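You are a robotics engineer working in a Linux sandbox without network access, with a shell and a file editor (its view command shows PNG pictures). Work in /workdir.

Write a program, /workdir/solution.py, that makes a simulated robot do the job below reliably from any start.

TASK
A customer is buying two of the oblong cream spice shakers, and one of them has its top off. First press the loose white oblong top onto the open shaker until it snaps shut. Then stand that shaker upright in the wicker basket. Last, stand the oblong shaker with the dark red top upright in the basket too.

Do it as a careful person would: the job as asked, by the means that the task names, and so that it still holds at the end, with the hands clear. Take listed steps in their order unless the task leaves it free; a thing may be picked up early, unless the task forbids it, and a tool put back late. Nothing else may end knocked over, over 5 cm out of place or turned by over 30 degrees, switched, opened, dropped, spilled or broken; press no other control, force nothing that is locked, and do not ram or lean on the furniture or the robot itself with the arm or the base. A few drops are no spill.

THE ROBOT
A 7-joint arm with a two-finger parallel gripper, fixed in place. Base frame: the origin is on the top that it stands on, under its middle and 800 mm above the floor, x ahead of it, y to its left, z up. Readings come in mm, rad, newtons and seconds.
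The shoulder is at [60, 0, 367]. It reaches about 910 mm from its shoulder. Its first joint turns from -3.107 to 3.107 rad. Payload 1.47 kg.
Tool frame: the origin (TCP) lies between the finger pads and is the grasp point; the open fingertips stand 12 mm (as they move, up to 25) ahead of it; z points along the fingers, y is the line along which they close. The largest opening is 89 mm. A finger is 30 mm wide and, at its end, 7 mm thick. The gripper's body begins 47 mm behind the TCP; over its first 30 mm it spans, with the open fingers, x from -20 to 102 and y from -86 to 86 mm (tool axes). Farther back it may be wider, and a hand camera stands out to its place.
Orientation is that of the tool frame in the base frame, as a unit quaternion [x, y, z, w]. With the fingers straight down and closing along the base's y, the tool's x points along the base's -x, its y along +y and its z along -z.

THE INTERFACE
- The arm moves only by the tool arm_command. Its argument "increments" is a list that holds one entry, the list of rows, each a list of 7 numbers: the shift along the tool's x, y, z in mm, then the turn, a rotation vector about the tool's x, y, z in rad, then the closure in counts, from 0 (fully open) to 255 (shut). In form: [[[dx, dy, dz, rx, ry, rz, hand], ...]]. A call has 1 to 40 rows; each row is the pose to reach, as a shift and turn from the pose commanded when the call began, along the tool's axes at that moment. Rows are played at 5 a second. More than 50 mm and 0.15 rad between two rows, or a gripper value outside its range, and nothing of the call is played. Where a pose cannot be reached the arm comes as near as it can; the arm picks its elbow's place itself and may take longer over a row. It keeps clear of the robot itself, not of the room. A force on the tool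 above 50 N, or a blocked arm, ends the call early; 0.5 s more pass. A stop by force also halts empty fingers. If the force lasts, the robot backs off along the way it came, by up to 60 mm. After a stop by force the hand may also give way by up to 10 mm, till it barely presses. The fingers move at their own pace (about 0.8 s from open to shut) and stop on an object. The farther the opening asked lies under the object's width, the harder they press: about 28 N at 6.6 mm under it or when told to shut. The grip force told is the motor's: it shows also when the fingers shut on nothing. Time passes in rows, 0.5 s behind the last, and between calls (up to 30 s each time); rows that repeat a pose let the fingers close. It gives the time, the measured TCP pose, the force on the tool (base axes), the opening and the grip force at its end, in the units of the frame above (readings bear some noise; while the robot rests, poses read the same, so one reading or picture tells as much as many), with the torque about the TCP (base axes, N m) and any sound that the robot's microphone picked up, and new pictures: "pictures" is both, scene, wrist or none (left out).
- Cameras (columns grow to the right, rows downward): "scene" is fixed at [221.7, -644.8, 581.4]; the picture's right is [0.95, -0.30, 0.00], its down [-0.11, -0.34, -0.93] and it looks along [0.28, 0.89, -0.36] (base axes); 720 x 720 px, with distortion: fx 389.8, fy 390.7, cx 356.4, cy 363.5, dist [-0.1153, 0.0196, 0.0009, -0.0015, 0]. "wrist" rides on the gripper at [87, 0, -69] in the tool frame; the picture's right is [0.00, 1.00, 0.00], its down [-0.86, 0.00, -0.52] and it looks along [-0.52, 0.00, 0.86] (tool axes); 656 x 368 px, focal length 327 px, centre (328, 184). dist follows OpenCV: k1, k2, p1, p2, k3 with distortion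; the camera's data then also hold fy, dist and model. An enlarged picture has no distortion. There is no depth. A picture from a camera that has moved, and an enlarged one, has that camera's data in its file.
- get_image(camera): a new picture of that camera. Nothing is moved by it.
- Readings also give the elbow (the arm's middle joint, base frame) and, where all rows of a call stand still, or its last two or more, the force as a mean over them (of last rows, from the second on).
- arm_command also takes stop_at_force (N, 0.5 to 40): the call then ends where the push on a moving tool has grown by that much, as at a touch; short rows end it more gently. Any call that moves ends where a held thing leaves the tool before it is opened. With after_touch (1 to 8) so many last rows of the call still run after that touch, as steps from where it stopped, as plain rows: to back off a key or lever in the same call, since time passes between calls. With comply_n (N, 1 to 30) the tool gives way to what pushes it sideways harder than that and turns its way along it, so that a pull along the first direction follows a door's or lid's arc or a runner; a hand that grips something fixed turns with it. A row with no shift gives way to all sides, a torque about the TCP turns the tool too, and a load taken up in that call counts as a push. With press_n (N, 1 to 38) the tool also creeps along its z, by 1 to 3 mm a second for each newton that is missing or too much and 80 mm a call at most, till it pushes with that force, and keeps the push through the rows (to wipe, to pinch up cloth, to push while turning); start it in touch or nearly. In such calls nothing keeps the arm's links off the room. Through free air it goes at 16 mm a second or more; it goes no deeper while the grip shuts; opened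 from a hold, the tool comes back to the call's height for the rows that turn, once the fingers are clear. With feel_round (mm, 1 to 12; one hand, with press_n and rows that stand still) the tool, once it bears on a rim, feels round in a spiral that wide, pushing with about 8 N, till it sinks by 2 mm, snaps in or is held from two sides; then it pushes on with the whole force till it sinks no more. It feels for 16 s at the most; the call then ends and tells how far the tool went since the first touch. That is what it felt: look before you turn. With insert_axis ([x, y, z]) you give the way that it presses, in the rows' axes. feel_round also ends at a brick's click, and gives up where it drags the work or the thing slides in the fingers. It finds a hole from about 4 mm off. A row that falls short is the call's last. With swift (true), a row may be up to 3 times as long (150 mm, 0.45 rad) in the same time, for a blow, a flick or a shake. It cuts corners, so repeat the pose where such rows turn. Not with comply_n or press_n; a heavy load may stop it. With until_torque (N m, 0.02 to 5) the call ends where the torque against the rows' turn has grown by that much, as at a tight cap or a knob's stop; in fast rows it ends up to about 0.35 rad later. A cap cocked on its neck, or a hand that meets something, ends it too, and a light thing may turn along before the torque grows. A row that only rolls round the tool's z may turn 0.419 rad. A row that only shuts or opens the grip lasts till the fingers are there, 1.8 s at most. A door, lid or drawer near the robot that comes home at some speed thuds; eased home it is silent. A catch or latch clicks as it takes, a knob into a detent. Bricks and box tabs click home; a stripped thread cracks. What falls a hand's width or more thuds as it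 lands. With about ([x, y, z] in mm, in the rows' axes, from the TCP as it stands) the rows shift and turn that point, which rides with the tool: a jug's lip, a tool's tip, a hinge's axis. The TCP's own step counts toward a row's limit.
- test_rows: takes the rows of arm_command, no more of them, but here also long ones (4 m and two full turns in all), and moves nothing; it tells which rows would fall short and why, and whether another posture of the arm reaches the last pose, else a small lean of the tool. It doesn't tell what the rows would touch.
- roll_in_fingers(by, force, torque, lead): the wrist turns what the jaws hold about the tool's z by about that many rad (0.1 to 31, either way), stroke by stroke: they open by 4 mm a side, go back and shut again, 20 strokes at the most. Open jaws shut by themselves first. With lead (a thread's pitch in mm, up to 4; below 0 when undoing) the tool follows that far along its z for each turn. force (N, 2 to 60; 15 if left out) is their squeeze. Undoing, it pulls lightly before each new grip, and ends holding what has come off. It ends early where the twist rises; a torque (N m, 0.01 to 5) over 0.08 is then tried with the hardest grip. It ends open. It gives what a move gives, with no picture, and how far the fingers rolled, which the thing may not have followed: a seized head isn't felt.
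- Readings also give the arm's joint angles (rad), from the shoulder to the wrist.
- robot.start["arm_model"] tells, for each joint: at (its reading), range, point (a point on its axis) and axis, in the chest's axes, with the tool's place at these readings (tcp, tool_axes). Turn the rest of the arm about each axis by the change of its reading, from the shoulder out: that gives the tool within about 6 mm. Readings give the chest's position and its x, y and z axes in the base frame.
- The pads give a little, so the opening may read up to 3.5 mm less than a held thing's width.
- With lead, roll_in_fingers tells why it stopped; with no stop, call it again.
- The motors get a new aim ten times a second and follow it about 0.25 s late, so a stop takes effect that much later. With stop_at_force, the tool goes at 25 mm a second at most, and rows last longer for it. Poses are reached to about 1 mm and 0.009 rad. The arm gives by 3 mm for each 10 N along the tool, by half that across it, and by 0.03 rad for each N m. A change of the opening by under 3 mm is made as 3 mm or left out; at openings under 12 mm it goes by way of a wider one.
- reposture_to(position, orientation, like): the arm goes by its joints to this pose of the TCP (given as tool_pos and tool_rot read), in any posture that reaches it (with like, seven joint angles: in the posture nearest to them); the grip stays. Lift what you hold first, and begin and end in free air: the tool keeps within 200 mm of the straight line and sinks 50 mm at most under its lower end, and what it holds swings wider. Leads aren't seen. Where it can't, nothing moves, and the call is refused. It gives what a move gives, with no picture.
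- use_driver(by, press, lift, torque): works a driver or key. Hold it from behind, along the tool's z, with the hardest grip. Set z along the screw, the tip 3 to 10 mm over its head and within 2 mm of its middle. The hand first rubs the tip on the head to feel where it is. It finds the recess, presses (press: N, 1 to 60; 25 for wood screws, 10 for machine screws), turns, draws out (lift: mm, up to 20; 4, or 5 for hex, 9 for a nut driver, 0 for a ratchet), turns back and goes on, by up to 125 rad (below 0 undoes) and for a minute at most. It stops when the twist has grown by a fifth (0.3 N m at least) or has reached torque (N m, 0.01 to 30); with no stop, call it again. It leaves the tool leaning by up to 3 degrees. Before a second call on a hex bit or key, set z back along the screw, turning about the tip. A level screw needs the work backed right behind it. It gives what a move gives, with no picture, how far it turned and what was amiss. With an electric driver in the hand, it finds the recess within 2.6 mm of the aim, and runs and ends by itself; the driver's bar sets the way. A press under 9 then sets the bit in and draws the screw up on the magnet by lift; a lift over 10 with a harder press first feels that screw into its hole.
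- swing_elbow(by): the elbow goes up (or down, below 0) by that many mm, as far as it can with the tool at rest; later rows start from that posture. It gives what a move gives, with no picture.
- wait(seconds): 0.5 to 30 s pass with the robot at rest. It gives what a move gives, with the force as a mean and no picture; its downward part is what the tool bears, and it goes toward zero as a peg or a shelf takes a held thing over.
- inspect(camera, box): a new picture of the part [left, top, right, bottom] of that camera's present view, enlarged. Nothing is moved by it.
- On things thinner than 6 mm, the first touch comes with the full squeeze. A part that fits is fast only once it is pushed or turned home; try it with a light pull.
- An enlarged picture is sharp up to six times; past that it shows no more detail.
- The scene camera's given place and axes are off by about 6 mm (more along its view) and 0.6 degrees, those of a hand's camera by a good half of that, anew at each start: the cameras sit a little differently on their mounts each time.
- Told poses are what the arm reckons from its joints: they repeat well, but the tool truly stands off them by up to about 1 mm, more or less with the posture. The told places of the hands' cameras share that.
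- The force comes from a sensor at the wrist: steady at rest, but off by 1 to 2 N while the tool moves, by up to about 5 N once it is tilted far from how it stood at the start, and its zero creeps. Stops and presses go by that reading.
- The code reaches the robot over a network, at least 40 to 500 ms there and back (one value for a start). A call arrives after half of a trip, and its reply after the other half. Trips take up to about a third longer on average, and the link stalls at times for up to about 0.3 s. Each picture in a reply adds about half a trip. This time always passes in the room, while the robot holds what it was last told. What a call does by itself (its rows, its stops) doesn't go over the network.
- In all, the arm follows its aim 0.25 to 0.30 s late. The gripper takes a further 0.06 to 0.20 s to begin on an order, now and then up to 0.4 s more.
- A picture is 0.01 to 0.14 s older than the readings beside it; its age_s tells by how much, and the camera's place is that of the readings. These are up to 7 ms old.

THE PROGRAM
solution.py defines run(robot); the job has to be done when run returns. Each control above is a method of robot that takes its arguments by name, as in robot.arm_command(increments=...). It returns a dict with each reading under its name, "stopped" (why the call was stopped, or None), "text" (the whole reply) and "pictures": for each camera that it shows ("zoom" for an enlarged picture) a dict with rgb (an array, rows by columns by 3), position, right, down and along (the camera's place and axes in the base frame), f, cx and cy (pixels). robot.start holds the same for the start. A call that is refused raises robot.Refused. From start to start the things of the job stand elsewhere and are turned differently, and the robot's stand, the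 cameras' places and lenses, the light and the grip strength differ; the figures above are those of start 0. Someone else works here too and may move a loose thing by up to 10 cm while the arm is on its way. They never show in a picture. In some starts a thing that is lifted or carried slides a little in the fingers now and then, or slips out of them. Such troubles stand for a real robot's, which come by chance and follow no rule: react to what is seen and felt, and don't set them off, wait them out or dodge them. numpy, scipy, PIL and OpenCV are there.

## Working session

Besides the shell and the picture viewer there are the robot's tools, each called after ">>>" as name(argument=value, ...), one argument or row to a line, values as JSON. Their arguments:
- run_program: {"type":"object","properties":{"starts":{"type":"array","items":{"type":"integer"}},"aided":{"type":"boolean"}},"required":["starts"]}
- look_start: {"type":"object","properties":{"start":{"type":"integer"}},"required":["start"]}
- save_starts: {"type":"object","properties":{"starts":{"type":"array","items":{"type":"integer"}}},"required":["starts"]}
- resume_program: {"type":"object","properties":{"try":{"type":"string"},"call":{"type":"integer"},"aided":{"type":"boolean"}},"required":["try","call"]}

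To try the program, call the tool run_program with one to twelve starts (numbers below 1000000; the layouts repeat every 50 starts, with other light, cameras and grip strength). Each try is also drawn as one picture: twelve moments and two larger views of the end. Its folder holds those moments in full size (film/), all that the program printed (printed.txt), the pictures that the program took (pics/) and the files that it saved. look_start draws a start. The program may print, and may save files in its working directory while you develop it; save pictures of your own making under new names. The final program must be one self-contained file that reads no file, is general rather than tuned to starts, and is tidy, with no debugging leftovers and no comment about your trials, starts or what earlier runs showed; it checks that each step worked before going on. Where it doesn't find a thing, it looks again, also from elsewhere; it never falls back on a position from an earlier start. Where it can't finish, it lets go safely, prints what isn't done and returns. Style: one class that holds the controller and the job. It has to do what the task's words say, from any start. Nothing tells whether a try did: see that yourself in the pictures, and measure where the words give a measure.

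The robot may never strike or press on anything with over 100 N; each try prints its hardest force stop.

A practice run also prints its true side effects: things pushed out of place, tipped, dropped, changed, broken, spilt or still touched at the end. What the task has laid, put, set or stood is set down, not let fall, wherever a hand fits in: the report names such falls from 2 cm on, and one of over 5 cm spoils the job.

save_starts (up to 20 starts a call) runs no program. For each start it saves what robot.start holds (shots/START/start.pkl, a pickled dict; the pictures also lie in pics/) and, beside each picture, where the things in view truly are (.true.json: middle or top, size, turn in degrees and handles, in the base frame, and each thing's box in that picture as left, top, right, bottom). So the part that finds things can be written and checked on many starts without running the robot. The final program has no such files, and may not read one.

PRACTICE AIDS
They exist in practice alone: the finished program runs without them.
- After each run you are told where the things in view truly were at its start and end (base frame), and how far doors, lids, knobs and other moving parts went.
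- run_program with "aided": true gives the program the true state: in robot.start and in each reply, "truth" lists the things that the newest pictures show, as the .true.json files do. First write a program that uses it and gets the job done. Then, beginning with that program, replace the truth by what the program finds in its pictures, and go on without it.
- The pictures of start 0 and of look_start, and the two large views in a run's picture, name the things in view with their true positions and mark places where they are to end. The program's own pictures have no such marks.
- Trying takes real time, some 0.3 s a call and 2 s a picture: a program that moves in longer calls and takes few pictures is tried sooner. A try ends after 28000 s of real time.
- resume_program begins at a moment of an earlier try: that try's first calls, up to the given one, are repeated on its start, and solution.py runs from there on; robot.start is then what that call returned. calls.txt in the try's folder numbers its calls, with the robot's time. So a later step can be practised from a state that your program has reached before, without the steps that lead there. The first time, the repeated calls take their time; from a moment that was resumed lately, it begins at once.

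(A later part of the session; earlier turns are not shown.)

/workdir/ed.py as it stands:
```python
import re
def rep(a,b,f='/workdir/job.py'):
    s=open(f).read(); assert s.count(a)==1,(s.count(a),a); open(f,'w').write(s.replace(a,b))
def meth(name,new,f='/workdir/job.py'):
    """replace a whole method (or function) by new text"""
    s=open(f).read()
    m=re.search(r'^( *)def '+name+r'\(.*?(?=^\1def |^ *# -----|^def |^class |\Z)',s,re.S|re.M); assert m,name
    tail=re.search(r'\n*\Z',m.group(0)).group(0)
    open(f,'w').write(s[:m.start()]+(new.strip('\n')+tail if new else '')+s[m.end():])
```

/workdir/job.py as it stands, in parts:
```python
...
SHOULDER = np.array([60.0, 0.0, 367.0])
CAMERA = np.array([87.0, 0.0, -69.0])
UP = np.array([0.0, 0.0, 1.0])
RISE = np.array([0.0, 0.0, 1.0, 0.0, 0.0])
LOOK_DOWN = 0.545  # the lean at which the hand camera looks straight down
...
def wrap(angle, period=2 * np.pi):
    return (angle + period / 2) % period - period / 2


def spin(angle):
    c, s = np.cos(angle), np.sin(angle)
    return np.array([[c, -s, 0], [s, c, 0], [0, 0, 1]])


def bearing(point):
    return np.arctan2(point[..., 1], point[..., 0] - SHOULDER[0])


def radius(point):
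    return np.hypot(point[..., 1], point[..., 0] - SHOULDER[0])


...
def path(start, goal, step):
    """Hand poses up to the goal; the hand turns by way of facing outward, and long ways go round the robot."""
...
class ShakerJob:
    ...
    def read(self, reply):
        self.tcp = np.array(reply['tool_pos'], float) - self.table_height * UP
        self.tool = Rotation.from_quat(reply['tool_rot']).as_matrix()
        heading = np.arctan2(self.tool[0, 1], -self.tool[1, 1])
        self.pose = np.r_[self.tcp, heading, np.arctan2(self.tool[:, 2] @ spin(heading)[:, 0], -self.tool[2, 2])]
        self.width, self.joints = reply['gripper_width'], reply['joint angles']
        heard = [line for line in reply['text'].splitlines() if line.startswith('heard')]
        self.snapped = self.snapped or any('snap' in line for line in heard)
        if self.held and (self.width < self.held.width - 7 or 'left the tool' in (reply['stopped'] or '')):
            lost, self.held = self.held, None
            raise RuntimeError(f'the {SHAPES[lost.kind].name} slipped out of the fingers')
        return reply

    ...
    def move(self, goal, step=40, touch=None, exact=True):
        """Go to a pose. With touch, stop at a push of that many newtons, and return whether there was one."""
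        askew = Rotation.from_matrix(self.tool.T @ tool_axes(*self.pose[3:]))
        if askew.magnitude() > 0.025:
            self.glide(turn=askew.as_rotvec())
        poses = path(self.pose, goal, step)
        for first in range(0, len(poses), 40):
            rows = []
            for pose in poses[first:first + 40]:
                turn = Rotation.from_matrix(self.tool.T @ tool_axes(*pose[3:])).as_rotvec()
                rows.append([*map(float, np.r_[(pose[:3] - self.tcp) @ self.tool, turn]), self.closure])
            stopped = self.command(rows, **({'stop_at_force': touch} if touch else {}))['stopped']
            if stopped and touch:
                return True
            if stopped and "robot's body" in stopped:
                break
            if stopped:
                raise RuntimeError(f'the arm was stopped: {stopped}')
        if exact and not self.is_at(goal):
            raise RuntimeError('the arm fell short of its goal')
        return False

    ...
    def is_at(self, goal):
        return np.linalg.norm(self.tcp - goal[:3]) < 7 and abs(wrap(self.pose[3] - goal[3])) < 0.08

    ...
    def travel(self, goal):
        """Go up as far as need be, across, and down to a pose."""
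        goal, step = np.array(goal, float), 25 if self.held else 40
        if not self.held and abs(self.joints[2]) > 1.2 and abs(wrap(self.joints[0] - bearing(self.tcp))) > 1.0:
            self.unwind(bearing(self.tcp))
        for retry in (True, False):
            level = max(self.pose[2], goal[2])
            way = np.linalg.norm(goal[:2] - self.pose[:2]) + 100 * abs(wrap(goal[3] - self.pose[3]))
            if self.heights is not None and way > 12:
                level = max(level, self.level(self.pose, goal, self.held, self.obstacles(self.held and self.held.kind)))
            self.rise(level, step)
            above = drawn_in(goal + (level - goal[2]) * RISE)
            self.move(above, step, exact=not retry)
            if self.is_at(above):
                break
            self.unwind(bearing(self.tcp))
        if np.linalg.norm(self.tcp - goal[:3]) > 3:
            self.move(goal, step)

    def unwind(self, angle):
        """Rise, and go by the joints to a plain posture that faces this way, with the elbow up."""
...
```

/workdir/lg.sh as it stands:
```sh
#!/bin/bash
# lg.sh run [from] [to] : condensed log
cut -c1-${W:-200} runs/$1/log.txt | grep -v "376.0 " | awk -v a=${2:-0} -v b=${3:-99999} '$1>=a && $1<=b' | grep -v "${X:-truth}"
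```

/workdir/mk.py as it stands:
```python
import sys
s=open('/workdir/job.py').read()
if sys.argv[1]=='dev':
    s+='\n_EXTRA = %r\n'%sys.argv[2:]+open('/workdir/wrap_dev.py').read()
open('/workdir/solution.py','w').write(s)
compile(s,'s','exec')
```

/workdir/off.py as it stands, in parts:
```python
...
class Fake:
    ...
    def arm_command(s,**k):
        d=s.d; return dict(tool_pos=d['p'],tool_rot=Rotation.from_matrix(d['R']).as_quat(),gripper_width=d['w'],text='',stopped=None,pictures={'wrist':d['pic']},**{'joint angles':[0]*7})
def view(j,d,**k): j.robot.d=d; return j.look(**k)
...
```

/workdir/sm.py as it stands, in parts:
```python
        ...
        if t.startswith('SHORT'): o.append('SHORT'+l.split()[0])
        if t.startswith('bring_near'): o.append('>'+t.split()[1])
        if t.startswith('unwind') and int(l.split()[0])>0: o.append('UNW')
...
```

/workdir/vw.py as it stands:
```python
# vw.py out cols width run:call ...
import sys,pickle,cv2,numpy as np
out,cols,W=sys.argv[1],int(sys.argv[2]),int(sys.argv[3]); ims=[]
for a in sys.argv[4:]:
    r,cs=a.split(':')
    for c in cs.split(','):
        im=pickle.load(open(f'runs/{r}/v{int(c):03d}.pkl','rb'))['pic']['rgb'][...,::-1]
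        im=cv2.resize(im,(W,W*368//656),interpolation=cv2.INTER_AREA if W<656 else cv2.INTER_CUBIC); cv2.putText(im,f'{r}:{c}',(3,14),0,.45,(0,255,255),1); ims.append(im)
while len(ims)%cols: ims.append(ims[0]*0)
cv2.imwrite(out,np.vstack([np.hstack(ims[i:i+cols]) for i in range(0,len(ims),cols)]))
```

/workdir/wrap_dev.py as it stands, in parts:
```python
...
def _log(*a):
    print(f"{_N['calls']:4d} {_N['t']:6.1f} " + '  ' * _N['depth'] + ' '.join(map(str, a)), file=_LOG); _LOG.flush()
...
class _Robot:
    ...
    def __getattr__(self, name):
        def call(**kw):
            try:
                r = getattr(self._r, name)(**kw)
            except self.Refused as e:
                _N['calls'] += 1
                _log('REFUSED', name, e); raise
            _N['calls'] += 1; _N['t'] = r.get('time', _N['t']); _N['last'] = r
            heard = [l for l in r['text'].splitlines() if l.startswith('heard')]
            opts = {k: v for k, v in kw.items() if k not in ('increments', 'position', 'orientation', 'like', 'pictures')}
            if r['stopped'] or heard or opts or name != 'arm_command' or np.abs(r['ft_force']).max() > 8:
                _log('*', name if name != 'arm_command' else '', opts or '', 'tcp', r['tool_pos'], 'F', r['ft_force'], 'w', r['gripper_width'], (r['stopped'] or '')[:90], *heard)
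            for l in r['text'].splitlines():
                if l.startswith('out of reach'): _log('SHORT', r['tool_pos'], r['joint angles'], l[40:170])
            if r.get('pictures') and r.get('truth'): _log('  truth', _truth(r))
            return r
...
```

```bash
cd /workdir && python3 - <<'E'
from ed import *
rep('''        self.width, self.joints = reply['gripper_width'], reply['joint angles']
''','''        self.width, self.joints, self.elbow = reply['gripper_width'], reply['joint angles'], np.array(reply['elbow'])
''')
rep('''            if stopped and touch:
                return True
''','''            if stopped and touch and 'blocked' not in stopped:
                return True
''')
rep('''            self.move(above, step, exact=not retry)
            if self.is_at(above):
                break
            self.unwind(bearing(self.tcp))
        if np.linalg.norm(self.tcp - goal[:3]) > 3:
            self.move(goal, step)
''','''            self.cross(above, step)
            if self.is_at(above):
                break
            if not retry:
                raise RuntimeError('the arm fell short of its goal')
            self.unwind(bearing(self.tcp))
        if np.linalg.norm(self.tcp - goal[:3]) > 3:
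            self.move(goal, step)

    def cross(self, goal, step):
        """Go across to a pose. Turning the hand far out draws the elbow aside and down, so raise it on the way."""
        turn = wrap(goal[3] - bearing(goal)) - wrap(self.pose[3] - bearing(self.pose))
        stops = path(self.pose, goal, step)[::-4][::-1] if abs(turn) > 0.5 and radius(goal) > 600 else [goal]
        for stop in stops:
            self.move(stop, step, exact=False)
            aside = (self.elbow - SHOULDER) @ spin(bearing(self.tcp - WRIST * self.tool[:, 2]))[:, 1]
            if abs(aside) > 60 and self.elbow[2] < 520:
                self.read(self.robot.swing_elbow(by=300))
''')
s=open('job.py').read()
s=s.replace("247 * ","WRIST * ").replace("UP = np.array([0.0, 0.0, 1.0])\n","WRIST = 247.0  # how far the wrist's bend lies behind the TCP\nUP = np.array([0.0, 0.0, 1.0])\n",1)
open('job.py','w').write(s)
rep('''            if r.get('pictures') and r.get('truth')''','''            _t = np.array(r['tool_pos']) - 247 * Rotation.from_quat(r['tool_rot']).as_matrix()[:, 2]
            _a = (np.array(r['elbow']) - SHOULDER) @ spin(bearing(_t))[:, 1]
            if abs(_a) > 80 and r['elbow'][2] < 480: _log('ELBOW%d/%d' % (_a, r['elbow'][2]), r['joint angles'])
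            if r.get('pictures') and r.get('truth')''','/workdir/wrap_dev.py')
rep("""        if t.startswith('bring_near')""","""        if t.startswith('ELBOW'): o.append(t.split()[0][5:]+'@'+l.split()[0])
        if t.startswith('* swing'): o.append('sw')
        if t.startswith('bring_near')""",'/workdir/sm.py')
rep("**{'joint angles':[0]*7}","elbow=[0,0,600],**{'joint angles':[0]*7}",'/workdir/off.py')
E
grep -n "WRIST" job.py; python3 mk.py dev && awk 'length>120' job.py
```

```text
18:WRIST = 247.0  # how far the wrist's bend lies behind the TCP
76:    wrist = tcp - WRIST * along - SHOULDER
132:                      oblong(85, 85, 2, 24)[0] - 205 * UP, oblong(125, 125, 2, 36)[0] - WRIST * UP])
856:                if reachable(tcp, bearing(pose), lean) and radius(tcp - WRIST * axes[:, 2]) > 310:
1060:            aside = (self.elbow - SHOULDER) @ spin(bearing(self.tcp - WRIST * self.tool[:, 2]))[:, 1]
```

>>> run_program(
  starts=[272,257,265,268,279,282,285,263],
)

```text
start 272: the program ran to its end; ended at 326 s after 151 calls; force stops 0; side effects: shaker is still touched; picture: runs/038_start272/film.png
truly, at the start (base frame, mm): paprika-labeled shaker middle [860.0, -107.0, 30.0], turned 26.0 degrees; wicker basket middle [580.0, -36.0, 41.0], turned -109.0 degrees; pepper-labeled shaker middle [270.0, 20.0, 30.0], turned -90.0 degrees; pepper-labeled shaker top middle [270.0, 20.0, 59.0], turned -90.0 degrees; pepper-labeled shaker flap middle [270.0, -4.0, 65.0], turned to -0.0 degrees (shut 0.0, open 120.0); coin middle [455.0, 160.0, 1.0], turned -20.0 degrees; spray bottle trigger middle [314.0, 386.0, 225.0], turned to -0.0 degrees (shut 0.0, open 20.0); coin middle [500.0, 160.0, 1.0], turned -90.0 degrees; sponge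 middle [360.0, 180.0, 16.0]; scale power switch middle [598.0, 164.0, 22.0], slid to 0.0 (shut 0.0, open 8.0); rubber stamp middle [460.0, 270.0, 39.0], turned 0.0 degrees; spray bottle middle [320.0, 350.0, 135.0], turned -80.0 degrees; marker cap middle [449.0, 339.0, 10.0], turned 8.0 degrees; kitchen scale tare button middle [720.0, 164.0, 19.0], slid to -0.0 (shut 0.0, open 2.0); kitchen scale middle [665.0, 250.0, 9.0], turned 0.0 degrees
truly, at the end (base frame, mm): paprika-labeled shaker middle [714.0, 83.0, 371.0], turned -38.0 degrees; wicker basket middle [580.0, -36.0, 41.0], turned -109.0 degrees; pepper-labeled shaker middle [270.0, 20.0, 30.0], turned -90.0 degrees; kitchen scale tare button middle [720.0, 164.0, 19.0], slid to -0.0 (shut 0.0, open 2.0); salt-labeled shaker flap middle [916.0, 170.0, 65.0], turned to -0.0 degrees (shut 0.0, open 120.0); salt-labeled shaker top middle [915.0, 190.0, 59.0], turned -86.0 degrees; paprika-labeled shaker top middle [840.0, 20.0, 8.0], turned -90.0 degrees; paprika-labeled shaker flap middle [840.0, 1.0, 14.0], turned to -0.0 degrees (shut 0.0, open 120.0); kitchen scale middle [665.0, 250.0, 9.0], turned 0.0 degrees; salt-labeled shaker middle [915.0, 190.0, 30.0], turned -86.0 degrees
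truly, parts that move: pepper-labeled shaker flap turns from 0 (shut) to 120 (open) degrees: -0 at the start, -0 to -0 on the way, -0 at the end; spray bottle trigger turns from 0 (shut) to 20 (open) degrees: -0 at the start, -0 to -0 on the way, -0 at the end; scale power switch slides from 0 (shut) to 8 (open) mm: 0 at the start, 0 to 0 on the way, 0 at the end; kitchen scale tare button slides from 0 (shut) to 2 (open) mm: -0 at the start, -0 to -0 on the way, -0 at the end; paprika-labeled shaker flap turns from 0 (shut) to 120 (open) degrees: -0 at the start, -0 to -0 on the way, -0 at the end; salt-labeled shaker flap turns from 0 (shut) to 120 (open) degrees: -0 at the start, -0 to -0 on the way, -0 at the end; cash box key turns from 0 (shut) to 90 (open) degrees: 0 at the start, 0 to 0 on the way, 0 at the end; dial turns from 0 (shut) to 355 (open) degrees: 0 at the start, 0 to 0 on the way, 0 at the end
Trouble: missed the open shaker
Trouble: the arm fell short of its goal
Trouble: the arm fell short of its goal
Trouble: the arm fell short of its goal
Trouble: the arm fell short of its goal
Trouble: the arm fell short of its goal
Trouble: the arm fell short of its goal
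Trouble: the arm fell short of its goal
Could not withdraw: the arm fell short of its goal
Not done: press the white top onto the open shaker; stand the white-topped shaker in the basket; stand the red-topped shaker in the basket
calls 151 time 326.4

start 257: the program ran to its end; ended at 331 s after 176 calls; force stops 0; side effects: none; picture: runs/038_start257/film.png
truly, at the start (base frame, mm): paprika-labeled shaker middle [907.0, -152.0, 30.0], turned -99.0 degrees; wicker basket middle [570.0, -195.0, 41.0], turned 101.0 degrees; pepper-labeled shaker middle [220.0, -130.0, 30.0], turned -90.0 degrees; pepper-labeled shaker flap middle [220.0, -154.0, 65.0], turned to -0.0 degrees (shut 0.0, open 120.0); pepper-labeled shaker top middle [220.0, -130.0, 59.0], turned -90.0 degrees; coin middle [405.0, 10.0, 1.0], turned -20.0 degrees; sponge middle [310.0, 30.0, 16.0]; coin middle [450.0, 10.0, 1.0], turned -90.0 degrees; scale power switch middle [548.0, 14.0, 22.0], slid to 0.0 (shut 0.0, open 8.0)
truly, at the end (base frame, mm): paprika-labeled shaker middle [579.0, -238.0, 37.0], turned -168.0 degrees; wicker basket middle [570.0, -195.0, 41.0], turned 101.0 degrees; pepper-labeled shaker middle [560.0, -155.0, 37.0], turned 13.0 degrees; pepper-labeled shaker top middle [560.0, -155.0, 66.0], turned 13.0 degrees; pepper-labeled shaker flap middle [584.0, -150.0, 72.0], turned to -0.0 degrees (shut 0.0, open 120.0); paprika-labeled shaker top middle [579.0, -238.0, 66.0], turned 13.0 degrees; paprika-labeled shaker flap middle [597.0, -233.0, 72.0], turned to -0.0 degrees (shut 0.0, open 120.0); scale power switch middle [548.0, 14.0, 22.0], slid to 0.0 (shut 0.0, open 8.0); coin middle [450.0, 10.0, 1.0], turned -90.0 degrees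; coin middle [405.0, 10.0, 1.0], turned -20.0 degrees; kitchen scale tare button middle [670.0, 14.0, 19.0], slid to -0.0 (shut 0.0, open 2.0); kitchen scale middle [615.0, 100.0, 9.0], turned 0.0 degrees; sponge middle [310.0, 30.0, 16.0]; rubber stamp middle [410.0, 120.0, 39.0], turned 0.0 degrees; marker cap middle [399.0, 189.0, 10.0], turned 8.0 degrees; salt-labeled shaker flap middle [866.0, 20.0, 65.0], turned to -0.0 degrees (shut 0.0, open 120.0)
truly, parts that move: pepper-labeled shaker flap turns from 0 (shut) to 120 (open) degrees: -0 at the start, -0 to -0 on the way, -0 at the end; scale power switch slides from 0 (shut) to 8 (open) mm: 0 at the start, 0 to 0 on the way, 0 at the end; kitchen scale tare button slides from 0 (shut) to 2 (open) mm: -0 at the start, -0 to -0 on the way, -0 at the end; paprika-labeled shaker flap turns from 0 (shut) to 120 (open) degrees: -0 at the start, -0 to -0 on the way, -0 at the end; salt-labeled shaker flap turns from 0 (shut) to 120 (open) degrees: -0 at the start, -0 to -0 on the way, -0 at the end; dial turns from 0 (shut) to 355 (open) degrees: 0 at the start, 0 to 0 on the way, 0 at the end; spray bottle trigger turns from 0 (shut) to 20 (open) degrees: -0 at the start, -0 to -0 on the way, -0 at the end; cash box key turns from 0 (shut) to 90 (open) degrees: 0 at the start, 0 to 0 on the way, 0 at the end
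Done.
calls 176 time 330.7

start 265: the program ran to its end; ended at 290 s after 175 calls; force stops 0; side effects: none; picture: runs/038_start265/film.png
truly, at the start (base frame, mm): paprika-labeled shaker middle [882.0, -112.0, 30.0], turned -171.0 degrees; wicker basket middle [449.0, -190.0, 41.0], turned 4.0 degrees; pepper-labeled shaker middle [220.0, -130.0, 30.0], turned -90.0 degrees; pepper-labeled shaker flap middle [220.0, -154.0, 65.0], turned to -0.0 degrees (shut 0.0, open 120.0); pepper-labeled shaker top middle [220.0, -130.0, 59.0], turned -90.0 degrees
truly, at the end (base frame, mm): paprika-labeled shaker middle [490.0, -187.0, 37.0], turned 96.0 degrees; wicker basket middle [449.0, -190.0, 41.0], turned 4.0 degrees; pepper-labeled shaker middle [406.0, -195.0, 37.0], turned -86.0 degrees; pepper-labeled shaker flap middle [407.0, -218.0, 72.0], turned to -0.0 degrees (shut 0.0, open 120.0); pepper-labeled shaker top middle [406.0, -195.0, 66.0], turned -86.0 degrees; paprika-labeled shaker flap middle [491.0, -206.0, 72.0], turned to -0.0 degrees (shut 0.0, open 120.0); paprika-labeled shaker top middle [490.0, -187.0, 66.0], turned -85.0 degrees; coin middle [405.0, 10.0, 1.0], turned -20.0 degrees; coin middle [450.0, 10.0, 1.0], turned -90.0 degrees; scale power switch middle [548.0, 14.0, 22.0], slid to 0.0 (shut 0.0, open 8.0); sponge middle [310.0, 30.0, 16.0]; rubber stamp middle [410.0, 120.0, 39.0], turned 0.0 degrees; kitchen scale middle [615.0, 100.0, 9.0], turned 0.0 degrees; marker cap middle [399.0, 189.0, 10.0], turned 8.0 degrees; spray bottle middle [270.0, 200.0, 135.0], turned -80.0 degrees
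truly, parts that move: pepper-labeled shaker flap turns from 0 (shut) to 120 (open) degrees: -0 at the start, -0 to -0 on the way, -0 at the end; spray bottle trigger turns from 0 (shut) to 20 (open) degrees: -0 at the start, -0 to -0 on the way, -0 at the end; scale power switch slides from 0 (shut) to 8 (open) mm: 0 at the start, 0 to 0 on the way, 0 at the end; kitchen scale tare button slides from 0 (shut) to 2 (open) mm: -0 at the start, -0 to -0 on the way, -0 at the end; paprika-labeled shaker flap turns from 0 (shut) to 120 (open) degrees: -0 at the start, -0 to -0 on the way, -0 at the end; salt-labeled shaker flap turns from 0 (shut) to 120 (open) degrees: -0 at the start, -0 to -0 on the way, -0 at the end; dial turns from 0 (shut) to 355 (open) degrees: 0 at the start, 0 to 0 on the way, 0 at the end; cash box key turns from 0 (shut) to 90 (open) degrees: 0 at the start, 0 to 0 on the way, 0 at the end
Done.
calls 175 time 290.0

start 268: the program ran to its end; ended at 312 s after 189 calls; force stops 0; side effects: none; picture: runs/038_start268/film.png
truly, at the start (base frame, mm): paprika-labeled shaker middle [894.0, -77.0, 30.0], turned -63.0 degrees; wicker basket middle [486.0, -17.0, 41.0], turned 179.0 degrees; pepper-labeled shaker middle [270.0, 20.0, 30.0], turned -90.0 degrees; pepper-labeled shaker flap middle [270.0, -4.0, 65.0], turned to -0.0 degrees (shut 0.0, open 120.0); pepper-labeled shaker top middle [270.0, 20.0, 59.0], turned -90.0 degrees; scale power switch middle [598.0, 164.0, 22.0], slid to 0.0 (shut 0.0, open 8.0); coin middle [500.0, 160.0, 1.0], turned -90.0 degrees; coin middle [455.0, 160.0, 1.0], turned -20.0 degrees
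truly, at the end (base frame, mm): paprika-labeled shaker middle [525.0, -18.0, 37.0], turned -91.0 degrees; wicker basket middle [486.0, -17.0, 41.0], turned 179.0 degrees; pepper-labeled shaker middle [442.0, -16.0, 37.0], turned 89.0 degrees; pepper-labeled shaker flap middle [442.0, 8.0, 72.0], turned to -0.0 degrees (shut 0.0, open 120.0); pepper-labeled shaker top middle [442.0, -16.0, 66.0], turned 89.0 degrees; paprika-labeled shaker flap middle [525.0, 1.0, 72.0], turned to -0.0 degrees (shut 0.0, open 120.0); paprika-labeled shaker top middle [525.0, -18.0, 66.0], turned 89.0 degrees; coin middle [455.0, 160.0, 1.0], turned -20.0 degrees; coin middle [500.0, 160.0, 1.0], turned -90.0 degrees; sponge middle [360.0, 180.0, 16.0]; rubber stamp middle [460.0, 270.0, 39.0], turned 0.0 degrees; kitchen scale middle [665.0, 250.0, 9.0], turned 0.0 degrees; spray bottle middle [320.0, 350.0, 135.0], turned -80.0 degrees; marker cap middle [449.0, 339.0, 10.0], turned 8.0 degrees; spray bottle trigger middle [314.0, 386.0, 225.0], turned to -0.0 degrees (shut 0.0, open 20.0)
truly, parts that move: pepper-labeled shaker flap turns from 0 (shut) to 120 (open) degrees: -0 at the start, -0 to -0 on the way, -0 at the end; scale power switch slides from 0 (shut) to 8 (open) mm: 0 at the start, 0 to 0 on the way, 0 at the end; paprika-labeled shaker flap turns from 0 (shut) to 120 (open) degrees: -0 at the start, -0 to -0 on the way, -0 at the end; salt-labeled shaker flap turns from 0 (shut) to 120 (open) degrees: -0 at the start, -0 to -0 on the way, -0 at the end; kitchen scale tare button slides from 0 (shut) to 2 (open) mm: -0 at the start, -0 to -0 on the way, -0 at the end; cash box key turns from 0 (shut) to 90 (open) degrees: 0 at the start, 0 to 0 on the way, 0 at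 the end; dial turns from 0 (shut) to 355 (open) degrees: 0 at the start, 0 to 0 on the way, 0 at the end; cash box lid turns from 0 (shut) to 105 (open) degrees: -0 at the start, -0 to -0 on the way, -0 at the end
Done.
calls 189 time 311.9

start 279: the program ran to its end; ended at 332 s after 192 calls; force stops 0; side effects: none; picture: runs/038_start279/film.png
truly, at the start (base frame, mm): paprika-labeled shaker middle [878.0, -97.0, 30.0], turned -25.0 degrees; wicker basket middle [477.0, 1.0, 41.0], turned -178.0 degrees; pepper-labeled shaker middle [270.0, 20.0, 30.0], turned -90.0 degrees
truly, at the end (base frame, mm): paprika-labeled shaker middle [516.0, 4.0, 37.0], turned -87.0 degrees; wicker basket middle [477.0, 1.0, 41.0], turned -178.0 degrees; pepper-labeled shaker middle [432.0, -4.0, 37.0], turned 92.0 degrees; pepper-labeled shaker flap middle [431.0, 20.0, 72.0], turned to -0.0 degrees (shut 0.0, open 120.0); pepper-labeled shaker top middle [432.0, -4.0, 66.0], turned 92.0 degrees; paprika-labeled shaker flap middle [515.0, 23.0, 72.0], turned to -0.0 degrees (shut 0.0, open 120.0); paprika-labeled shaker top middle [516.0, 4.0, 66.0], turned 92.0 degrees; coin middle [455.0, 160.0, 1.0], turned -20.0 degrees; coin middle [500.0, 160.0, 1.0], turned -90.0 degrees; sponge middle [360.0, 180.0, 16.0]; rubber stamp middle [460.0, 270.0, 39.0], turned 0.0 degrees; spray bottle middle [320.0, 350.0, 135.0], turned -80.0 degrees; kitchen scale middle [665.0, 250.0, 9.0], turned 0.0 degrees; marker cap middle [449.0, 339.0, 10.0], turned 8.0 degrees; spray bottle trigger middle [314.0, 386.0, 225.0], turned to -0.0 degrees (shut 0.0, open 20.0); ink pad middle [190.0, 310.0, 7.0], turned -90.0 degrees
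truly, parts that move: pepper-labeled shaker flap turns from 0 (shut) to 120 (open) degrees: -0 at the start, -0 to -0 on the way, -0 at the end; spray bottle trigger turns from 0 (shut) to 20 (open) degrees: -0 at the start, -0 to -0 on the way, -0 at the end; paprika-labeled shaker flap turns from 0 (shut) to 120 (open) degrees: -0 at the start, -0 to -0 on the way, -0 at the end; salt-labeled shaker flap turns from 0 (shut) to 120 (open) degrees: -0 at the start, -0 to -0 on the way, -0 at the end; kitchen scale tare button slides from 0 (shut) to 2 (open) mm: -0 at the start, -0 to -0 on the way, -0 at the end; scale power switch slides from 0 (shut) to 8 (open) mm: 0 at the start, 0 to 0 on the way, 0 at the end; cash box key turns from 0 (shut) to 90 (open) degrees: 0 at the start, 0 to 0 on the way, 0 at the end; dial turns from 0 (shut) to 355 (open) degrees: 0 at the start, 0 to 0 on the way, 0 at the end
Done.
calls 192 time 331.6

start 282: the program ran to its end; ended at 454 s after 251 calls; force stops 0; side effects: none; picture: runs/038_start282/film.png
truly, at the start (base frame, mm): paprika-labeled shaker middle [828.0, 193.0, 30.0], turned -45.0 degrees; wicker basket middle [474.0, -20.0, 41.0], turned 7.0 degrees; pepper-labeled shaker middle [270.0, 20.0, 30.0], turned -90.0 degrees; pepper-labeled shaker flap middle [270.0, -4.0, 65.0], turned to -0.0 degrees (shut 0.0, open 120.0)
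truly, at the end (base frame, mm): paprika-labeled shaker middle [513.0, -15.0, 37.0], turned -83.0 degrees; wicker basket middle [474.0, -20.0, 41.0], turned 7.0 degrees; pepper-labeled shaker middle [429.0, -24.0, 37.0], turned 96.0 degrees; pepper-labeled shaker flap middle [426.0, 0.0, 72.0], turned to -0.0 degrees (shut 0.0, open 120.0); pepper-labeled shaker top middle [429.0, -24.0, 66.0], turned 96.0 degrees; paprika-labeled shaker flap middle [516.0, -34.0, 72.0], turned to -0.0 degrees (shut 0.0, open 120.0); paprika-labeled shaker top middle [513.0, -15.0, 66.0], turned -84.0 degrees; coin middle [455.0, 160.0, 1.0], turned -20.0 degrees; coin middle [500.0, 160.0, 1.0], turned -90.0 degrees; sponge middle [360.0, 180.0, 16.0]; rubber stamp middle [460.0, 270.0, 39.0], turned 0.0 degrees; kitchen scale tare button middle [720.0, 164.0, 19.0], slid to -0.0 (shut 0.0, open 2.0); kitchen scale middle [665.0, 250.0, 9.0], turned 0.0 degrees; marker cap middle [449.0, 339.0, 10.0], turned 8.0 degrees; spray bottle middle [320.0, 350.0, 135.0], turned -80.0 degrees; spray bottle trigger middle [314.0, 386.0, 225.0], turned to -0.0 degrees (shut 0.0, open 20.0)
truly, parts that move: pepper-labeled shaker flap turns from 0 (shut) to 120 (open) degrees: -0 at the start, -0 to -0 on the way, -0 at the end; scale power switch slides from 0 (shut) to 8 (open) mm: 0 at the start, 0 to 0 on the way, 0 at the end; spray bottle trigger turns from 0 (shut) to 20 (open) degrees: -0 at the start, -0 to -0 on the way, -0 at the end; paprika-labeled shaker flap turns from 0 (shut) to 120 (open) degrees: -0 at the start, -0 to -0 on the way, -0 at the end; salt-labeled shaker flap turns from 0 (shut) to 120 (open) degrees: -0 at the start, -0 to -0 on the way, -0 at the end; kitchen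 scale tare button slides from 0 (shut) to 2 (open) mm: -0 at the start, -0 to -0 on the way, -0 at the end; cash box key turns from 0 (shut) to 90 (open) degrees: 0 at the start, 0 to 0 on the way, 0 at the end; dial turns from 0 (shut) to 355 (open) degrees: 0 at the start, 0 to 0 on the way, 0 at the end
Trouble: the white top slipped out of the fingers
Done.
calls 251 time 453.9

start 285: the program ran to its end; ended at 318 s after 182 calls; force stops 0; side effects: none; picture: runs/038_start285/film.png
truly, at the start (base frame, mm): paprika-labeled shaker middle [881.0, -109.0, 30.0], turned 62.0 degrees; wicker basket middle [500.0, 0.0, 41.0], turned 0.0 degrees; pepper-labeled shaker middle [270.0, 20.0, 30.0], turned -90.0 degrees; pepper-labeled shaker flap middle [270.0, -4.0, 65.0], turned to -0.0 degrees (shut 0.0, open 120.0); pepper-labeled shaker top middle [270.0, 20.0, 59.0], turned -90.0 degrees; coin middle [455.0, 160.0, 1.0], turned -20.0 degrees
truly, at the end (base frame, mm): paprika-labeled shaker middle [540.0, -1.0, 37.0], turned 90.0 degrees; wicker basket middle [500.0, 0.0, 41.0], turned 0.0 degrees; pepper-labeled shaker middle [455.0, -1.0, 37.0], turned -91.0 degrees; pepper-labeled shaker flap middle [455.0, -24.0, 72.0], turned to -0.0 degrees (shut 0.0, open 120.0); pepper-labeled shaker top middle [455.0, -1.0, 66.0], turned -91.0 degrees; paprika-labeled shaker flap middle [540.0, -20.0, 72.0], turned to -0.0 degrees (shut 0.0, open 120.0); paprika-labeled shaker top middle [540.0, -1.0, 66.0], turned -91.0 degrees; coin middle [455.0, 160.0, 1.0], turned -20.0 degrees; coin middle [500.0, 160.0, 1.0], turned -90.0 degrees; sponge middle [360.0, 180.0, 16.0]; rubber stamp middle [460.0, 270.0, 39.0], turned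 0.0 degrees; kitchen scale middle [665.0, 250.0, 9.0], turned 0.0 degrees; marker cap middle [449.0, 339.0, 10.0], turned 8.0 degrees; spray bottle middle [320.0, 350.0, 135.0], turned -80.0 degrees; spray bottle trigger middle [314.0, 386.0, 225.0], turned to -0.0 degrees (shut 0.0, open 20.0); marker pen middle [442.0, 390.0, 9.0], turned 8.0 degrees
truly, parts that move: pepper-labeled shaker flap turns from 0 (shut) to 120 (open) degrees: -0 at the start, -0 to -0 on the way, -0 at the end; scale power switch slides from 0 (shut) to 8 (open) mm: 0 at the start, 0 to 0 on the way, 0 at the end; spray bottle trigger turns from 0 (shut) to 20 (open) degrees: -0 at the start, -0 to -0 on the way, -0 at the end; paprika-labeled shaker flap turns from 0 (shut) to 120 (open) degrees: -0 at the start, -0 to -0 on the way, -0 at the end; kitchen scale tare button slides from 0 (shut) to 2 (open) mm: -0 at the start, -0 to -0 on the way, -0 at the end; salt-labeled shaker flap turns from 0 (shut) to 120 (open) degrees: -0 at the start, -0 to -0 on the way, -0 at the end; cash box key turns from 0 (shut) to 90 (open) degrees: 0 at the start, 0 to 0 on the way, 0 at the end; cash box lid turns from 0 (shut) to 105 (open) degrees: -0 at the start, -0 to -0 on the way, -0 at the end
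Done.
calls 182 time 317.5

start 263: the program ran to its end; ended at 306 s after 187 calls; force stops 0; side effects: none; picture: runs/038_start263/film.png
truly, at the start (base frame, mm): paprika-labeled shaker middle [803.0, 156.0, 30.0], turned -122.0 degrees; wicker basket middle [568.0, -7.0, 41.0], turned 9.0 degrees; pepper-labeled shaker middle [270.0, 20.0, 30.0], turned -90.0 degrees; pepper-labeled shaker flap middle [270.0, -4.0, 65.0], turned to -0.0 degrees (shut 0.0, open 120.0); pepper-labeled shaker top middle [270.0, 20.0, 59.0], turned -90.0 degrees; coin middle [455.0, 160.0, 1.0], turned -20.0 degrees; sponge middle [360.0, 180.0, 16.0]; coin middle [500.0, 160.0, 1.0], turned -90.0 degrees; scale power switch middle [598.0, 164.0, 22.0], slid to 0.0 (shut 0.0, open 8.0); rubber stamp middle [460.0, 270.0, 39.0], turned 0.0 degrees; spray bottle trigger middle [314.0, 386.0, 225.0], turned to -0.0 degrees (shut 0.0, open 20.0)
truly, at the end (base frame, mm): paprika-labeled shaker middle [631.0, -18.0, 37.0], turned 88.0 degrees; wicker basket middle [590.0, -17.0, 41.0], turned 0.0 degrees; pepper-labeled shaker middle [548.0, -16.0, 37.0], turned 89.0 degrees; pepper-labeled shaker flap middle [548.0, 8.0, 72.0], turned to -0.0 degrees (shut 0.0, open 120.0); pepper-labeled shaker top middle [548.0, -16.0, 66.0], turned 89.0 degrees; paprika-labeled shaker flap middle [631.0, -37.0, 72.0], turned to -0.0 degrees (shut 0.0, open 120.0); paprika-labeled shaker top middle [631.0, -18.0, 66.0], turned -91.0 degrees; coin middle [500.0, 160.0, 1.0], turned -90.0 degrees; scale power switch middle [598.0, 164.0, 22.0], slid to 0.0 (shut 0.0, open 8.0); coin middle [455.0, 160.0, 1.0], turned -20.0 degrees; sponge middle [360.0, 180.0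, 16.0]; kitchen scale tare button middle [720.0, 164.0, 19.0], slid to -0.0 (shut 0.0, open 2.0); rubber stamp middle [460.0, 270.0, 39.0], turned 0.0 degrees; kitchen scale middle [665.0, 250.0, 9.0], turned 0.0 degrees; spray bottle middle [320.0, 350.0, 135.0], turned -80.0 degrees; spray bottle trigger middle [314.0, 386.0, 225.0], turned to -0.0 degrees (shut 0.0, open 20.0)
truly, parts that move: pepper-labeled shaker flap turns from 0 (shut) to 120 (open) degrees: -0 at the start, -0 to -0 on the way, -0 at the end; scale power switch slides from 0 (shut) to 8 (open) mm: 0 at the start, 0 to 0 on the way, 0 at the end; spray bottle trigger turns from 0 (shut) to 20 (open) degrees: -0 at the start, -0 to -0 on the way, -0 at the end; paprika-labeled shaker flap turns from 0 (shut) to 120 (open) degrees: -0 at the start, -0 to -0 on the way, -0 at the end; salt-labeled shaker flap turns from 0 (shut) to 120 (open) degrees: -0 at the start, -0 to -0 on the way, -0 at the end; kitchen scale tare button slides from 0 (shut) to 2 (open) mm: -0 at the start, -0 to -0 on the way, -0 at the end; cash box key turns from 0 (shut) to 90 (open) degrees: 0 at the start, 0 to 0 on the way, 0 at the end; dial turns from 0 (shut) to 355 (open) degrees: 0 at the start, 0 to 0 on the way, 0 at the end
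Done.
calls 187 time 305.8
```

```bash
cd /workdir && python3 sm.py 038 34; W=270 ./lg.sh 038_start272 26 88 | grep -v "choose_site {" | head -70
```

```text
038_start257 >open >top th0.13 th0.49 aim(q.99,.94) s+0.1 p-0.2 snap14 | lowq [(0.79, 'basket', '113'), (0.8, 'basket', '139'), (0.81, 'basket', '145')]
038_start263 >open >top th-0.48 th-0.37 aim(q.99,.97) s+0.3 p+0.2 snap30 SHORT171 | lowq [(0.73, 'basket', '139'), (0.76, 'basket', '120'), (0.76, 'basket', '154')]
038_start265 >open >top th0.51 sw SHORT70 th0.78 aim(q.97,.81) s+1.4 p+0.0 snap22 | lowq [(0.74, 'white', '120'), (0.75, 'basket', '133'), (0.76, 'basket', '142')]
038_start268 >open -105/415@28 sw SHORT29 >top sw SHORT50 th0.32 th0.43 aim(q.99,.66) s+0.3 p-0.0 snap22 UNW | lowq [(0.66, 'top', '95'), (0.75, 'basket', '144'), (0.79, 'basket', '122')]
038_start272 >open sw SHORT28 !38:missed the open shaker') >open -86/445@67 sw SHORT68 SHORT82 UNW SHORT83 SHORT84 SHORT85 SHORT86 SHORT87 SHORT93 !93:the arm fell short of its goal SHORT94 UNW SHORT95 SHORT102 !102:the arm fell short of its goal SHORT103 UNW SHORT110 !110:the arm fell short of its goal SHORT111 UNW SHORT118 !118:the arm fell short of its goal SHORT119 UNW SHORT126 !126:the arm fell short of its goal | lowq [(0.12, 'open', '37'), (0.94, 'open', '70'), (0.98, 'open', '26')]
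038_start279 >open sw SHORT40 >top th-0.02 sw SHORT74 th0.52 aim(q.98,.96) s+7.6 aim(q.99,.97) s+0.4 p-0.4 snap22 | lowq [(0.77, 'basket', '165'), (0.79, 'basket', '159'), (0.8, 'basket', '179')]
038_start282 >open sw SHORT39 >top th0.29 sw SHORT74 th0.29 thud STOP87 !87:the white top slipped out of t >top th0.16 th0.37 aim(q.99,.62) s+0.2 p-0.4 snap14 sw SHORT197 | lowq [(0.62, 'top', '162'), (0.7, 'white', '204'), (0.73, 'white', '200')]
038_start285 >open sw SHORT38 >top sw SHORT48 th-0.32 sw SHORT74 th-0.19 aim(q.99,.98) s+0.5 p-0.0 snap30 sw SHORT129 | lowq [(0.72, 'basket', '122'), (0.73, 'basket', '148'), (0.73, 'basket', '154')]
  26   46.4     fit open [860.2 -106.4 0.00 0.45] -> [860.4 -106.8 0.00 0.45] 25.5deg q=0.98
  26   46.4   shaker_may_stay
  26   46.4    = shaker_may_stay False 
  26   46.4   bring_near open
  26   46.4     pick open
  26   46.4       travel [821.9 -50.0 111.1 -0.98 0.87]
  28   49.7         * swing_elbow {'by': 300} tcp [821.8, -76.5, 161.2] F [0.0, -0.1, 0.4] w 88.8 
  28   49.7         SHORT [821.8, -76.5, 161.2] [0.168, 0.951, -0.34, 1.412, -0.475, 0.225, 1.042] rm can: row 1
  31   54.5       fit open [860.4 -106.8 0.00 0.45] -> [860.4 -106.8 0.00 0.45] 26.0deg q=0.98
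  37   60.6       fit open [860.4 -106.8 0.00 0.45] -> [862.2 -106.2 0.00 0.28] 16.3deg q=0.12
  38   62.0     !! pick RuntimeError('missed the open shaker')
  38   62.0   !! bring_near RuntimeError('missed the open shaker')
  38   62.0 !! close_shaker RuntimeError('missed the open shaker')
  38   62.0 let_go
  40   64.7 survey
  60   96.4  things {'basket': '[581.8 -39.0 0.00 1.20]', 'red': '[269.9 20.2 0.00 1.57]', 'open': '[893.6 -53.8 0.00 0.41]', 'top': '[840.1 20.8 0.00 1.57]'} {shift=[0.50 1.00 -3.60], turn=[0.01 -0.01 0.00], zoom=1.00, known=True}
  60   96.4 close_shaker
  60   96.4   locate top
  60   96.4     travel [801.5 19.8 160.9 0.03 0.55]
  63  109.3     fit top [840.1 20.8 0.00 1.57] -> [840.4 20.2 0.00 1.57] 89.8deg q=0.99
  63  109.3   locate open
  63  109.3     travel [855.0 -51.3 160.9 -0.06 0.55]
  65  111.8     fit open [893.6 -53.8 0.00 0.41] -> [894.0 -54.4 0.00 0.41] 23.3deg q=0.99
  65  111.8   shaker_may_stay
  65  111.8    = shaker_may_stay False 
  65  111.8   bring_near open
  65  111.8     pick open
  65  111.8       travel [839.1 -78.0 109.1 0.41 0.87]
  67  115.1         ELBOW-86/445 [-0.681, 1.175, 0.763, 1.395, -0.119, 0.099, -0.843]
  68  116.9         * swing_elbow {'by': 300} tcp [838.7, -77.7, 161.6] F [0.3, 0.3, 0.1] w 88.8 
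  68  116.9         SHORT [838.7, -77.7, 161.6] [-0.407, 1.025, 0.422, 1.316, 0.908, 0.222, -1.55] rm can: row 1
  70  118.8       fit open [894.0 -54.4 0.00 0.41] -> [894.4 -55.0 0.00 0.41] 23.4deg q=0.94
  74  124.3       fit open [894.4 -55.0 0.00 0.41] -> [894.3 -55.3 0.00 0.41] 23.4deg q=0.99
  75  126.3       *  {'stop_at_force': 6} tcp [892.6, -56.6, 61.4] F [0.2, 0.2, 0.6] w 62.7 
  78  129.7      = pick {kind=open, pose=[891.9 -55.3 60.9 0.41 0.87], lean=0.87, width=39.20, yaw=0, opening=63.20, offset=[-45.3 -0.09 41.1], square=False, cost=1.02} 
  78  129.7     put_down {place=[755.1 87.1 0.00], pose=[753.4 88.8 61.1 5.50 0.87], cost=3.82, enclosed=False}
  78  129.7       travel [753.4 88.8 75.1 5.50 0.87]
  82  148.2         SHORT [785.2, 59.8, 89.3] [0.264, 1.571, 0.435, 0.433, 1.7, -0.867, -1.634] rm can: row 3 (row 3: the arm is stretched; short by 12.0 mm and 0.07 rad)
  82  148.2         unwind 0.08
  83  150.7           SHORT [782.0, 59.9, 289.5] [0.169, 1.239, 0.74, 0.508, 1.637, -1.115, -1.906] rm can: row 6 (row 6: the arm is stretched; short by 12.0 mm and 0.0 rad)
  84  152.3           SHORT [780.1, 58.7, 300.2] [0.199, 1.262, 0.754, 0.401, 1.651, -1.134, -1.984] rm can: row 1 (row 1: the arm is stretched; short by 21.0 mm and 0.0 rad)
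  85  153.1           SHORT [777.9, 57.5, 310.7] [0.18, 1.227, 0.757, 0.449, 1.655, -1.145, -1.972] rm can: row 1 (row 1: the arm is stretched; short by 25.0 mm and 0.0 rad)
  86  153.8           SHORT [775.6, 57.1, 323.0] [0.192, 1.222, 0.766, 0.407, 1.663, -1.161, -2.012] rm can: row 1 (row 1: the arm is stretched; short by 21.0 mm and 0.0 rad)
  87  154.6           SHORT [773.6, 56.3, 331.4] [0.134, 1.162, 0.81, 0.55, 1.616, -1.169, -1.943] rm can: row 1 (row 1: the arm is stretched; short by 20.0 mm and 0.0 rad)
  88  154.6           REFUSED reposture_to it found no way there; nothing moved
```

```bash
cd /workdir && W=200 ./lg.sh 038_start263 20 190 | grep  "basket\|bring_near\|put_down\|= pick\|swing\|SHORT"| cut -c1-190
```

```text
  21   32.1  things {'basket': '[564.3 -8.3 0.00 0.14]', 'red': '[269.2 19.2 0.00 1.57]', 'open': '[801.8 155.7 0.00 1.01]', 'top': '[839.3 19.7 0.00 1.57]'} {shift=[-0.90 -3.00 -2.10], turn
  26   49.9   bring_near open
  35   63.1      = pick {kind=open, pose=[801.7 155.2 61.9 1.01 0.31], lean=0.31, width=39.20, yaw=0, opening=63.20, offset=[-18.2 0.42 59.6], square=False, cost=0.47} 
  35   63.1     put_down {place=[756.0 79.4 0.00], pose=[755.4 79.1 62.3 1.05 0.31], cost=2.33, enclosed=False}
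  47   91.9     bring_near top
  57  105.4        = pick {kind=top, pose=[839.3 20.1 21.8 -0.00 0.35], lean=0.35, width=78, yaw=1.57, opening=89.00, offset=[-7.5 -0.29 20.8], square=False, cost=0.77} 
  57  105.4       put_down {place=[740.0 -96.6 0.00], pose=[740.3 -96.7 22.1 1.57 0.35], cost=1.14, enclosed=False}
  84  144.7      = pick {kind=top, pose=[740.2 -97.3 24.6 -0.00 0.00], lean=0.00, width=47.00, yaw=0, opening=71.00, offset=[-0.44 -0.39 24.3], square=True, cost=-1.99} 
 117  189.4 stand_in_basket white
 117  189.4   locate basket
 120  196.0     fit basket [564.3 -8.3 0.00 0.14] -> [587.7 -17.2 0.00 -0.02] -1.3deg q=0.76
 136  216.7    = pick {kind=white, pose=[751.2 79.2 70.1 1.04 0.00], lean=0.00, width=47.00, yaw=0, opening=71.00, offset=[-0.61 0.61 69.8], square=True, cost=0.05} 
 136  216.7   site_in_basket
 139  224.3     fit basket [587.7 -17.2 0.00 -0.02] -> [586.7 -16.7 0.00 0.01] 0.3deg q=0.73
 139  224.3    = site_in_basket {place=[629.7 -18.1 7.0], pose=[630.3 -18.8 76.8 -1.59 0.00], enclosed=True} 
 139  224.3   put_down {place=[629.7 -18.1 7.0], pose=[630.3 -18.8 76.8 -1.59 0.00], enclosed=True}
 145  236.6   locate basket
 148  242.4     fit basket [587.7 -17.2 0.00 -0.02] -> [587.1 -16.9 0.00 -0.02] -1.1deg q=0.77
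 151  245.8 stand_in_basket red
 151  245.8   locate basket
 154  249.3     fit basket [587.1 -16.9 0.00 -0.02] -> [587.1 -16.9 0.00 -0.02] -1.3deg q=0.76
 170  270.8    = pick {kind=red, pose=[269.2 19.3 70.1 1.57 0.00], lean=0.00, width=47.00, yaw=0, opening=71.00, offset=[0.66 1.18 70.3], square=True, cost=0.07} 
 170  270.8   site_in_basket
 171  271.6       SHORT [267.8, 19.6, 69.9] [0.75, 0.014, -0.574, 3.122, 0.208, 0.016, -1.602] rm can: row 1 (row 1: joint 4 at its end (1 is at the shoulder); short by 21.0 mm and 0.0 rad)
 174  281.1     fit basket [587.1 -16.9 0.00 -0.02] -> [588.1 -16.9 0.00 0.02] 1.3deg q=0.80
 174  281.1    = site_in_basket {place=[545.1 -15.9 7.0], pose=[546.3 -15.3 77.3 -1.59 0.00], enclosed=True} 
 174  281.1   put_down {place=[545.1 -15.9 7.0], pose=[546.3 -15.3 77.3 -1.59 0.00], enclosed=True}
 180  293.0   locate basket
 183  299.7     fit basket [587.1 -16.9 0.00 -0.02] -> [587.3 -16.5 0.00 -0.02] -1.4deg q=0.77
```

```bash
cd /workdir && W=250 ./lg.sh 038_start272 88 112 | grep -v "choose_site {" | head -40; python3 vw.py /tmp/a.png 3 640 038_start263:$(ls runs/038_start263/v*.pkl | sed 's/.*v//;s/.pkl//' | awk '$1+0>21 && $1+0<121' | tr '\n' ',' | sed 's/,$//'); W=160 ./lg.sh 038_start263 35 118 | grep "travel\|fit\|bring\|press_top"
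```

```text
  88  154.6           REFUSED reposture_to it found no way there; nothing moved
  93  163.8         SHORT [712.0, 80.6, 401.1] [0.265, 1.004, 0.552, 0.581, 1.848, -1.347, -1.84] rm can: row 3 (row 3: the arm is stretched; short by 17.0 mm and 0.052 rad)
  93  163.8       !! travel RuntimeError('the arm fell short of its goal')
  93  163.8     !! put_down RuntimeError('the arm fell short of its goal')
  93  163.8   !! bring_near RuntimeError('the arm fell short of its goal')
  93  163.8 !! close_shaker RuntimeError('the arm fell short of its goal')
  93  163.8 let_go
  93  163.8   put_down {place=[755.1 87.1 0.00], pose=[753.4 88.8 61.1 5.50 0.87], cost=3.82, enclosed=False}
  93  163.8     travel [753.4 88.8 75.1 5.50 0.87]
  94  178.5       SHORT [713.5, 80.7, 401.7] [0.291, 1.052, 0.555, 0.468, 1.843, -1.365, -1.895] rm can: row 1 (row 1: the arm is stretched; short by 20.0 mm and 0.052 rad)
  94  178.5       unwind 0.12
  95  179.3         SHORT [711.4, 80.2, 404.4] [0.236, 1.037, 0.721, 0.55, 1.698, -1.4, -1.847] rm can: row 1 (row 1: the arm is stretched; short by 5.0 mm and 0.0 rad)
  97  180.2         REFUSED reposture_to it found no way there; nothing moved
 102  187.3       SHORT [711.7, 82.7, 400.1] [0.264, 1.007, 0.571, 0.576, 1.84, -1.353, -1.838] rm can: row 3 (row 3: the arm is stretched; short by 17.0 mm and 0.052 rad)
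 102  187.3     !! travel RuntimeError('the arm fell short of its goal')
 102  187.3   !! put_down RuntimeError('the arm fell short of its goal')
 102  187.3 !! let_go RuntimeError('the arm fell short of its goal')
 102  187.3 let_go
 102  187.3   put_down {place=[755.1 87.1 0.00], pose=[753.4 88.8 61.1 5.50 0.87], cost=3.82, enclosed=False}
 102  187.3     travel [753.4 88.8 75.1 5.50 0.87]
 103  201.4       SHORT [712.9, 83.4, 400.3] [0.284, 1.049, 0.581, 0.485, 1.827, -1.367, -1.881] rm can: row 1 (row 1: the arm is stretched; short by 20.0 mm and 0.052 rad)
 103  201.4       unwind 0.13
 105  202.6         REFUSED reposture_to it found no way there; nothing moved
 110  210.3       SHORT [711.0, 83.9, 401.6] [0.257, 0.962, 0.532, 0.665, 1.866, -1.323, -1.799] rm can: row 3 (row 3: the arm is stretched; short by 19.0 mm and 0.052 rad)
 110  210.3     !! travel RuntimeError('the arm fell short of its goal')
 110  210.3   !! put_down RuntimeError('the arm fell short of its goal')
 110  210.3 !! let_go RuntimeError('the arm fell short of its goal')
 110  210.3 let_go
 110  210.3   put_down {place=[755.1 87.1 0.00], pose=[753.4 88.8 61.1 5.50 0.87], cost=3.82, enclosed=False}
 110  210.3     travel [753.4 88.8 75.1 5.50 0.87]
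 111  224.5       SHORT [712.0, 83.8, 401.9] [0.279, 1.009, 0.536, 0.567, 1.857, -1.346, -1.84] rm can: row 1 (row 1: the arm is stretched; short by 20.0 mm and 0.052 rad)
 111  224.5       unwind 0.13
  35   63.1       travel [755.4 79.1 76.3 1.05 0.31]
  42   86.4       travel [717.6 75.0 160.9 0.11 0.55]
  47   91.9       fit open [756.0 79.4 0.00 1.05] -> [756.2 80.0 0.00 1.05] 60.0deg q=0.99
  47   91.9     bring_near top
  47   91.9         travel [813.6 20.1 92.2 -0.00 0.35]
  50   95.4         fit top [839.3 20.1 0.00 1.57] -> [839.5 19.9 0.00 1.57] 90.0deg q=0.98
  52   98.0         fit top [839.5 19.9 0.00 1.57] -> [839.9 20.0 0.00 1.57] 89.9deg q=0.98
  57  105.4         travel [740.3 -96.7 36.1 1.57 0.35]
  67  121.3         travel [701.8 -91.2 160.9 -0.14 0.55]
  73  129.2         fit top [740.0 -96.6 0.00 3.14] -> [740.2 -97.3 0.00 3.14] 179.9deg q=0.96
  73  129.2       travel [740.2 -97.3 99.6 -0.00 0.00]
  76  133.5       fit top [740.2 -97.3 0.00 3.14] -> [740.2 -98.0 0.00 3.14] 179.8deg q=0.97
  79  137.5       fit top [740.2 -98.0 0.00 3.14] -> [740.4 -98.0 0.00 3.14] 179.8deg q=0.97
  84  144.7       travel [733.8 40.4 161.3 1.05 0.00]
  89  151.0       fit open [756.2 80.0 0.00 1.05] -> [755.9 79.6 0.00 1.05] 60.0deg q=0.99
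  89  151.0       fit top [734.2 41.0 137.1 1.04] -> [733.4 39.9 137.1 1.05] 59.9deg q=0.97
 100  165.4   press_top
 100  165.4     travel [755.9 79.6 150.0 1.05 0.00]
 103  168.0     fit white [755.9 79.6 0.00 1.05] -> [755.6 78.4 0.00 1.04] 59.7deg q=0.89
 117  189.4     travel [525.7 -7.6 295.9 -0.02 0.55]
```

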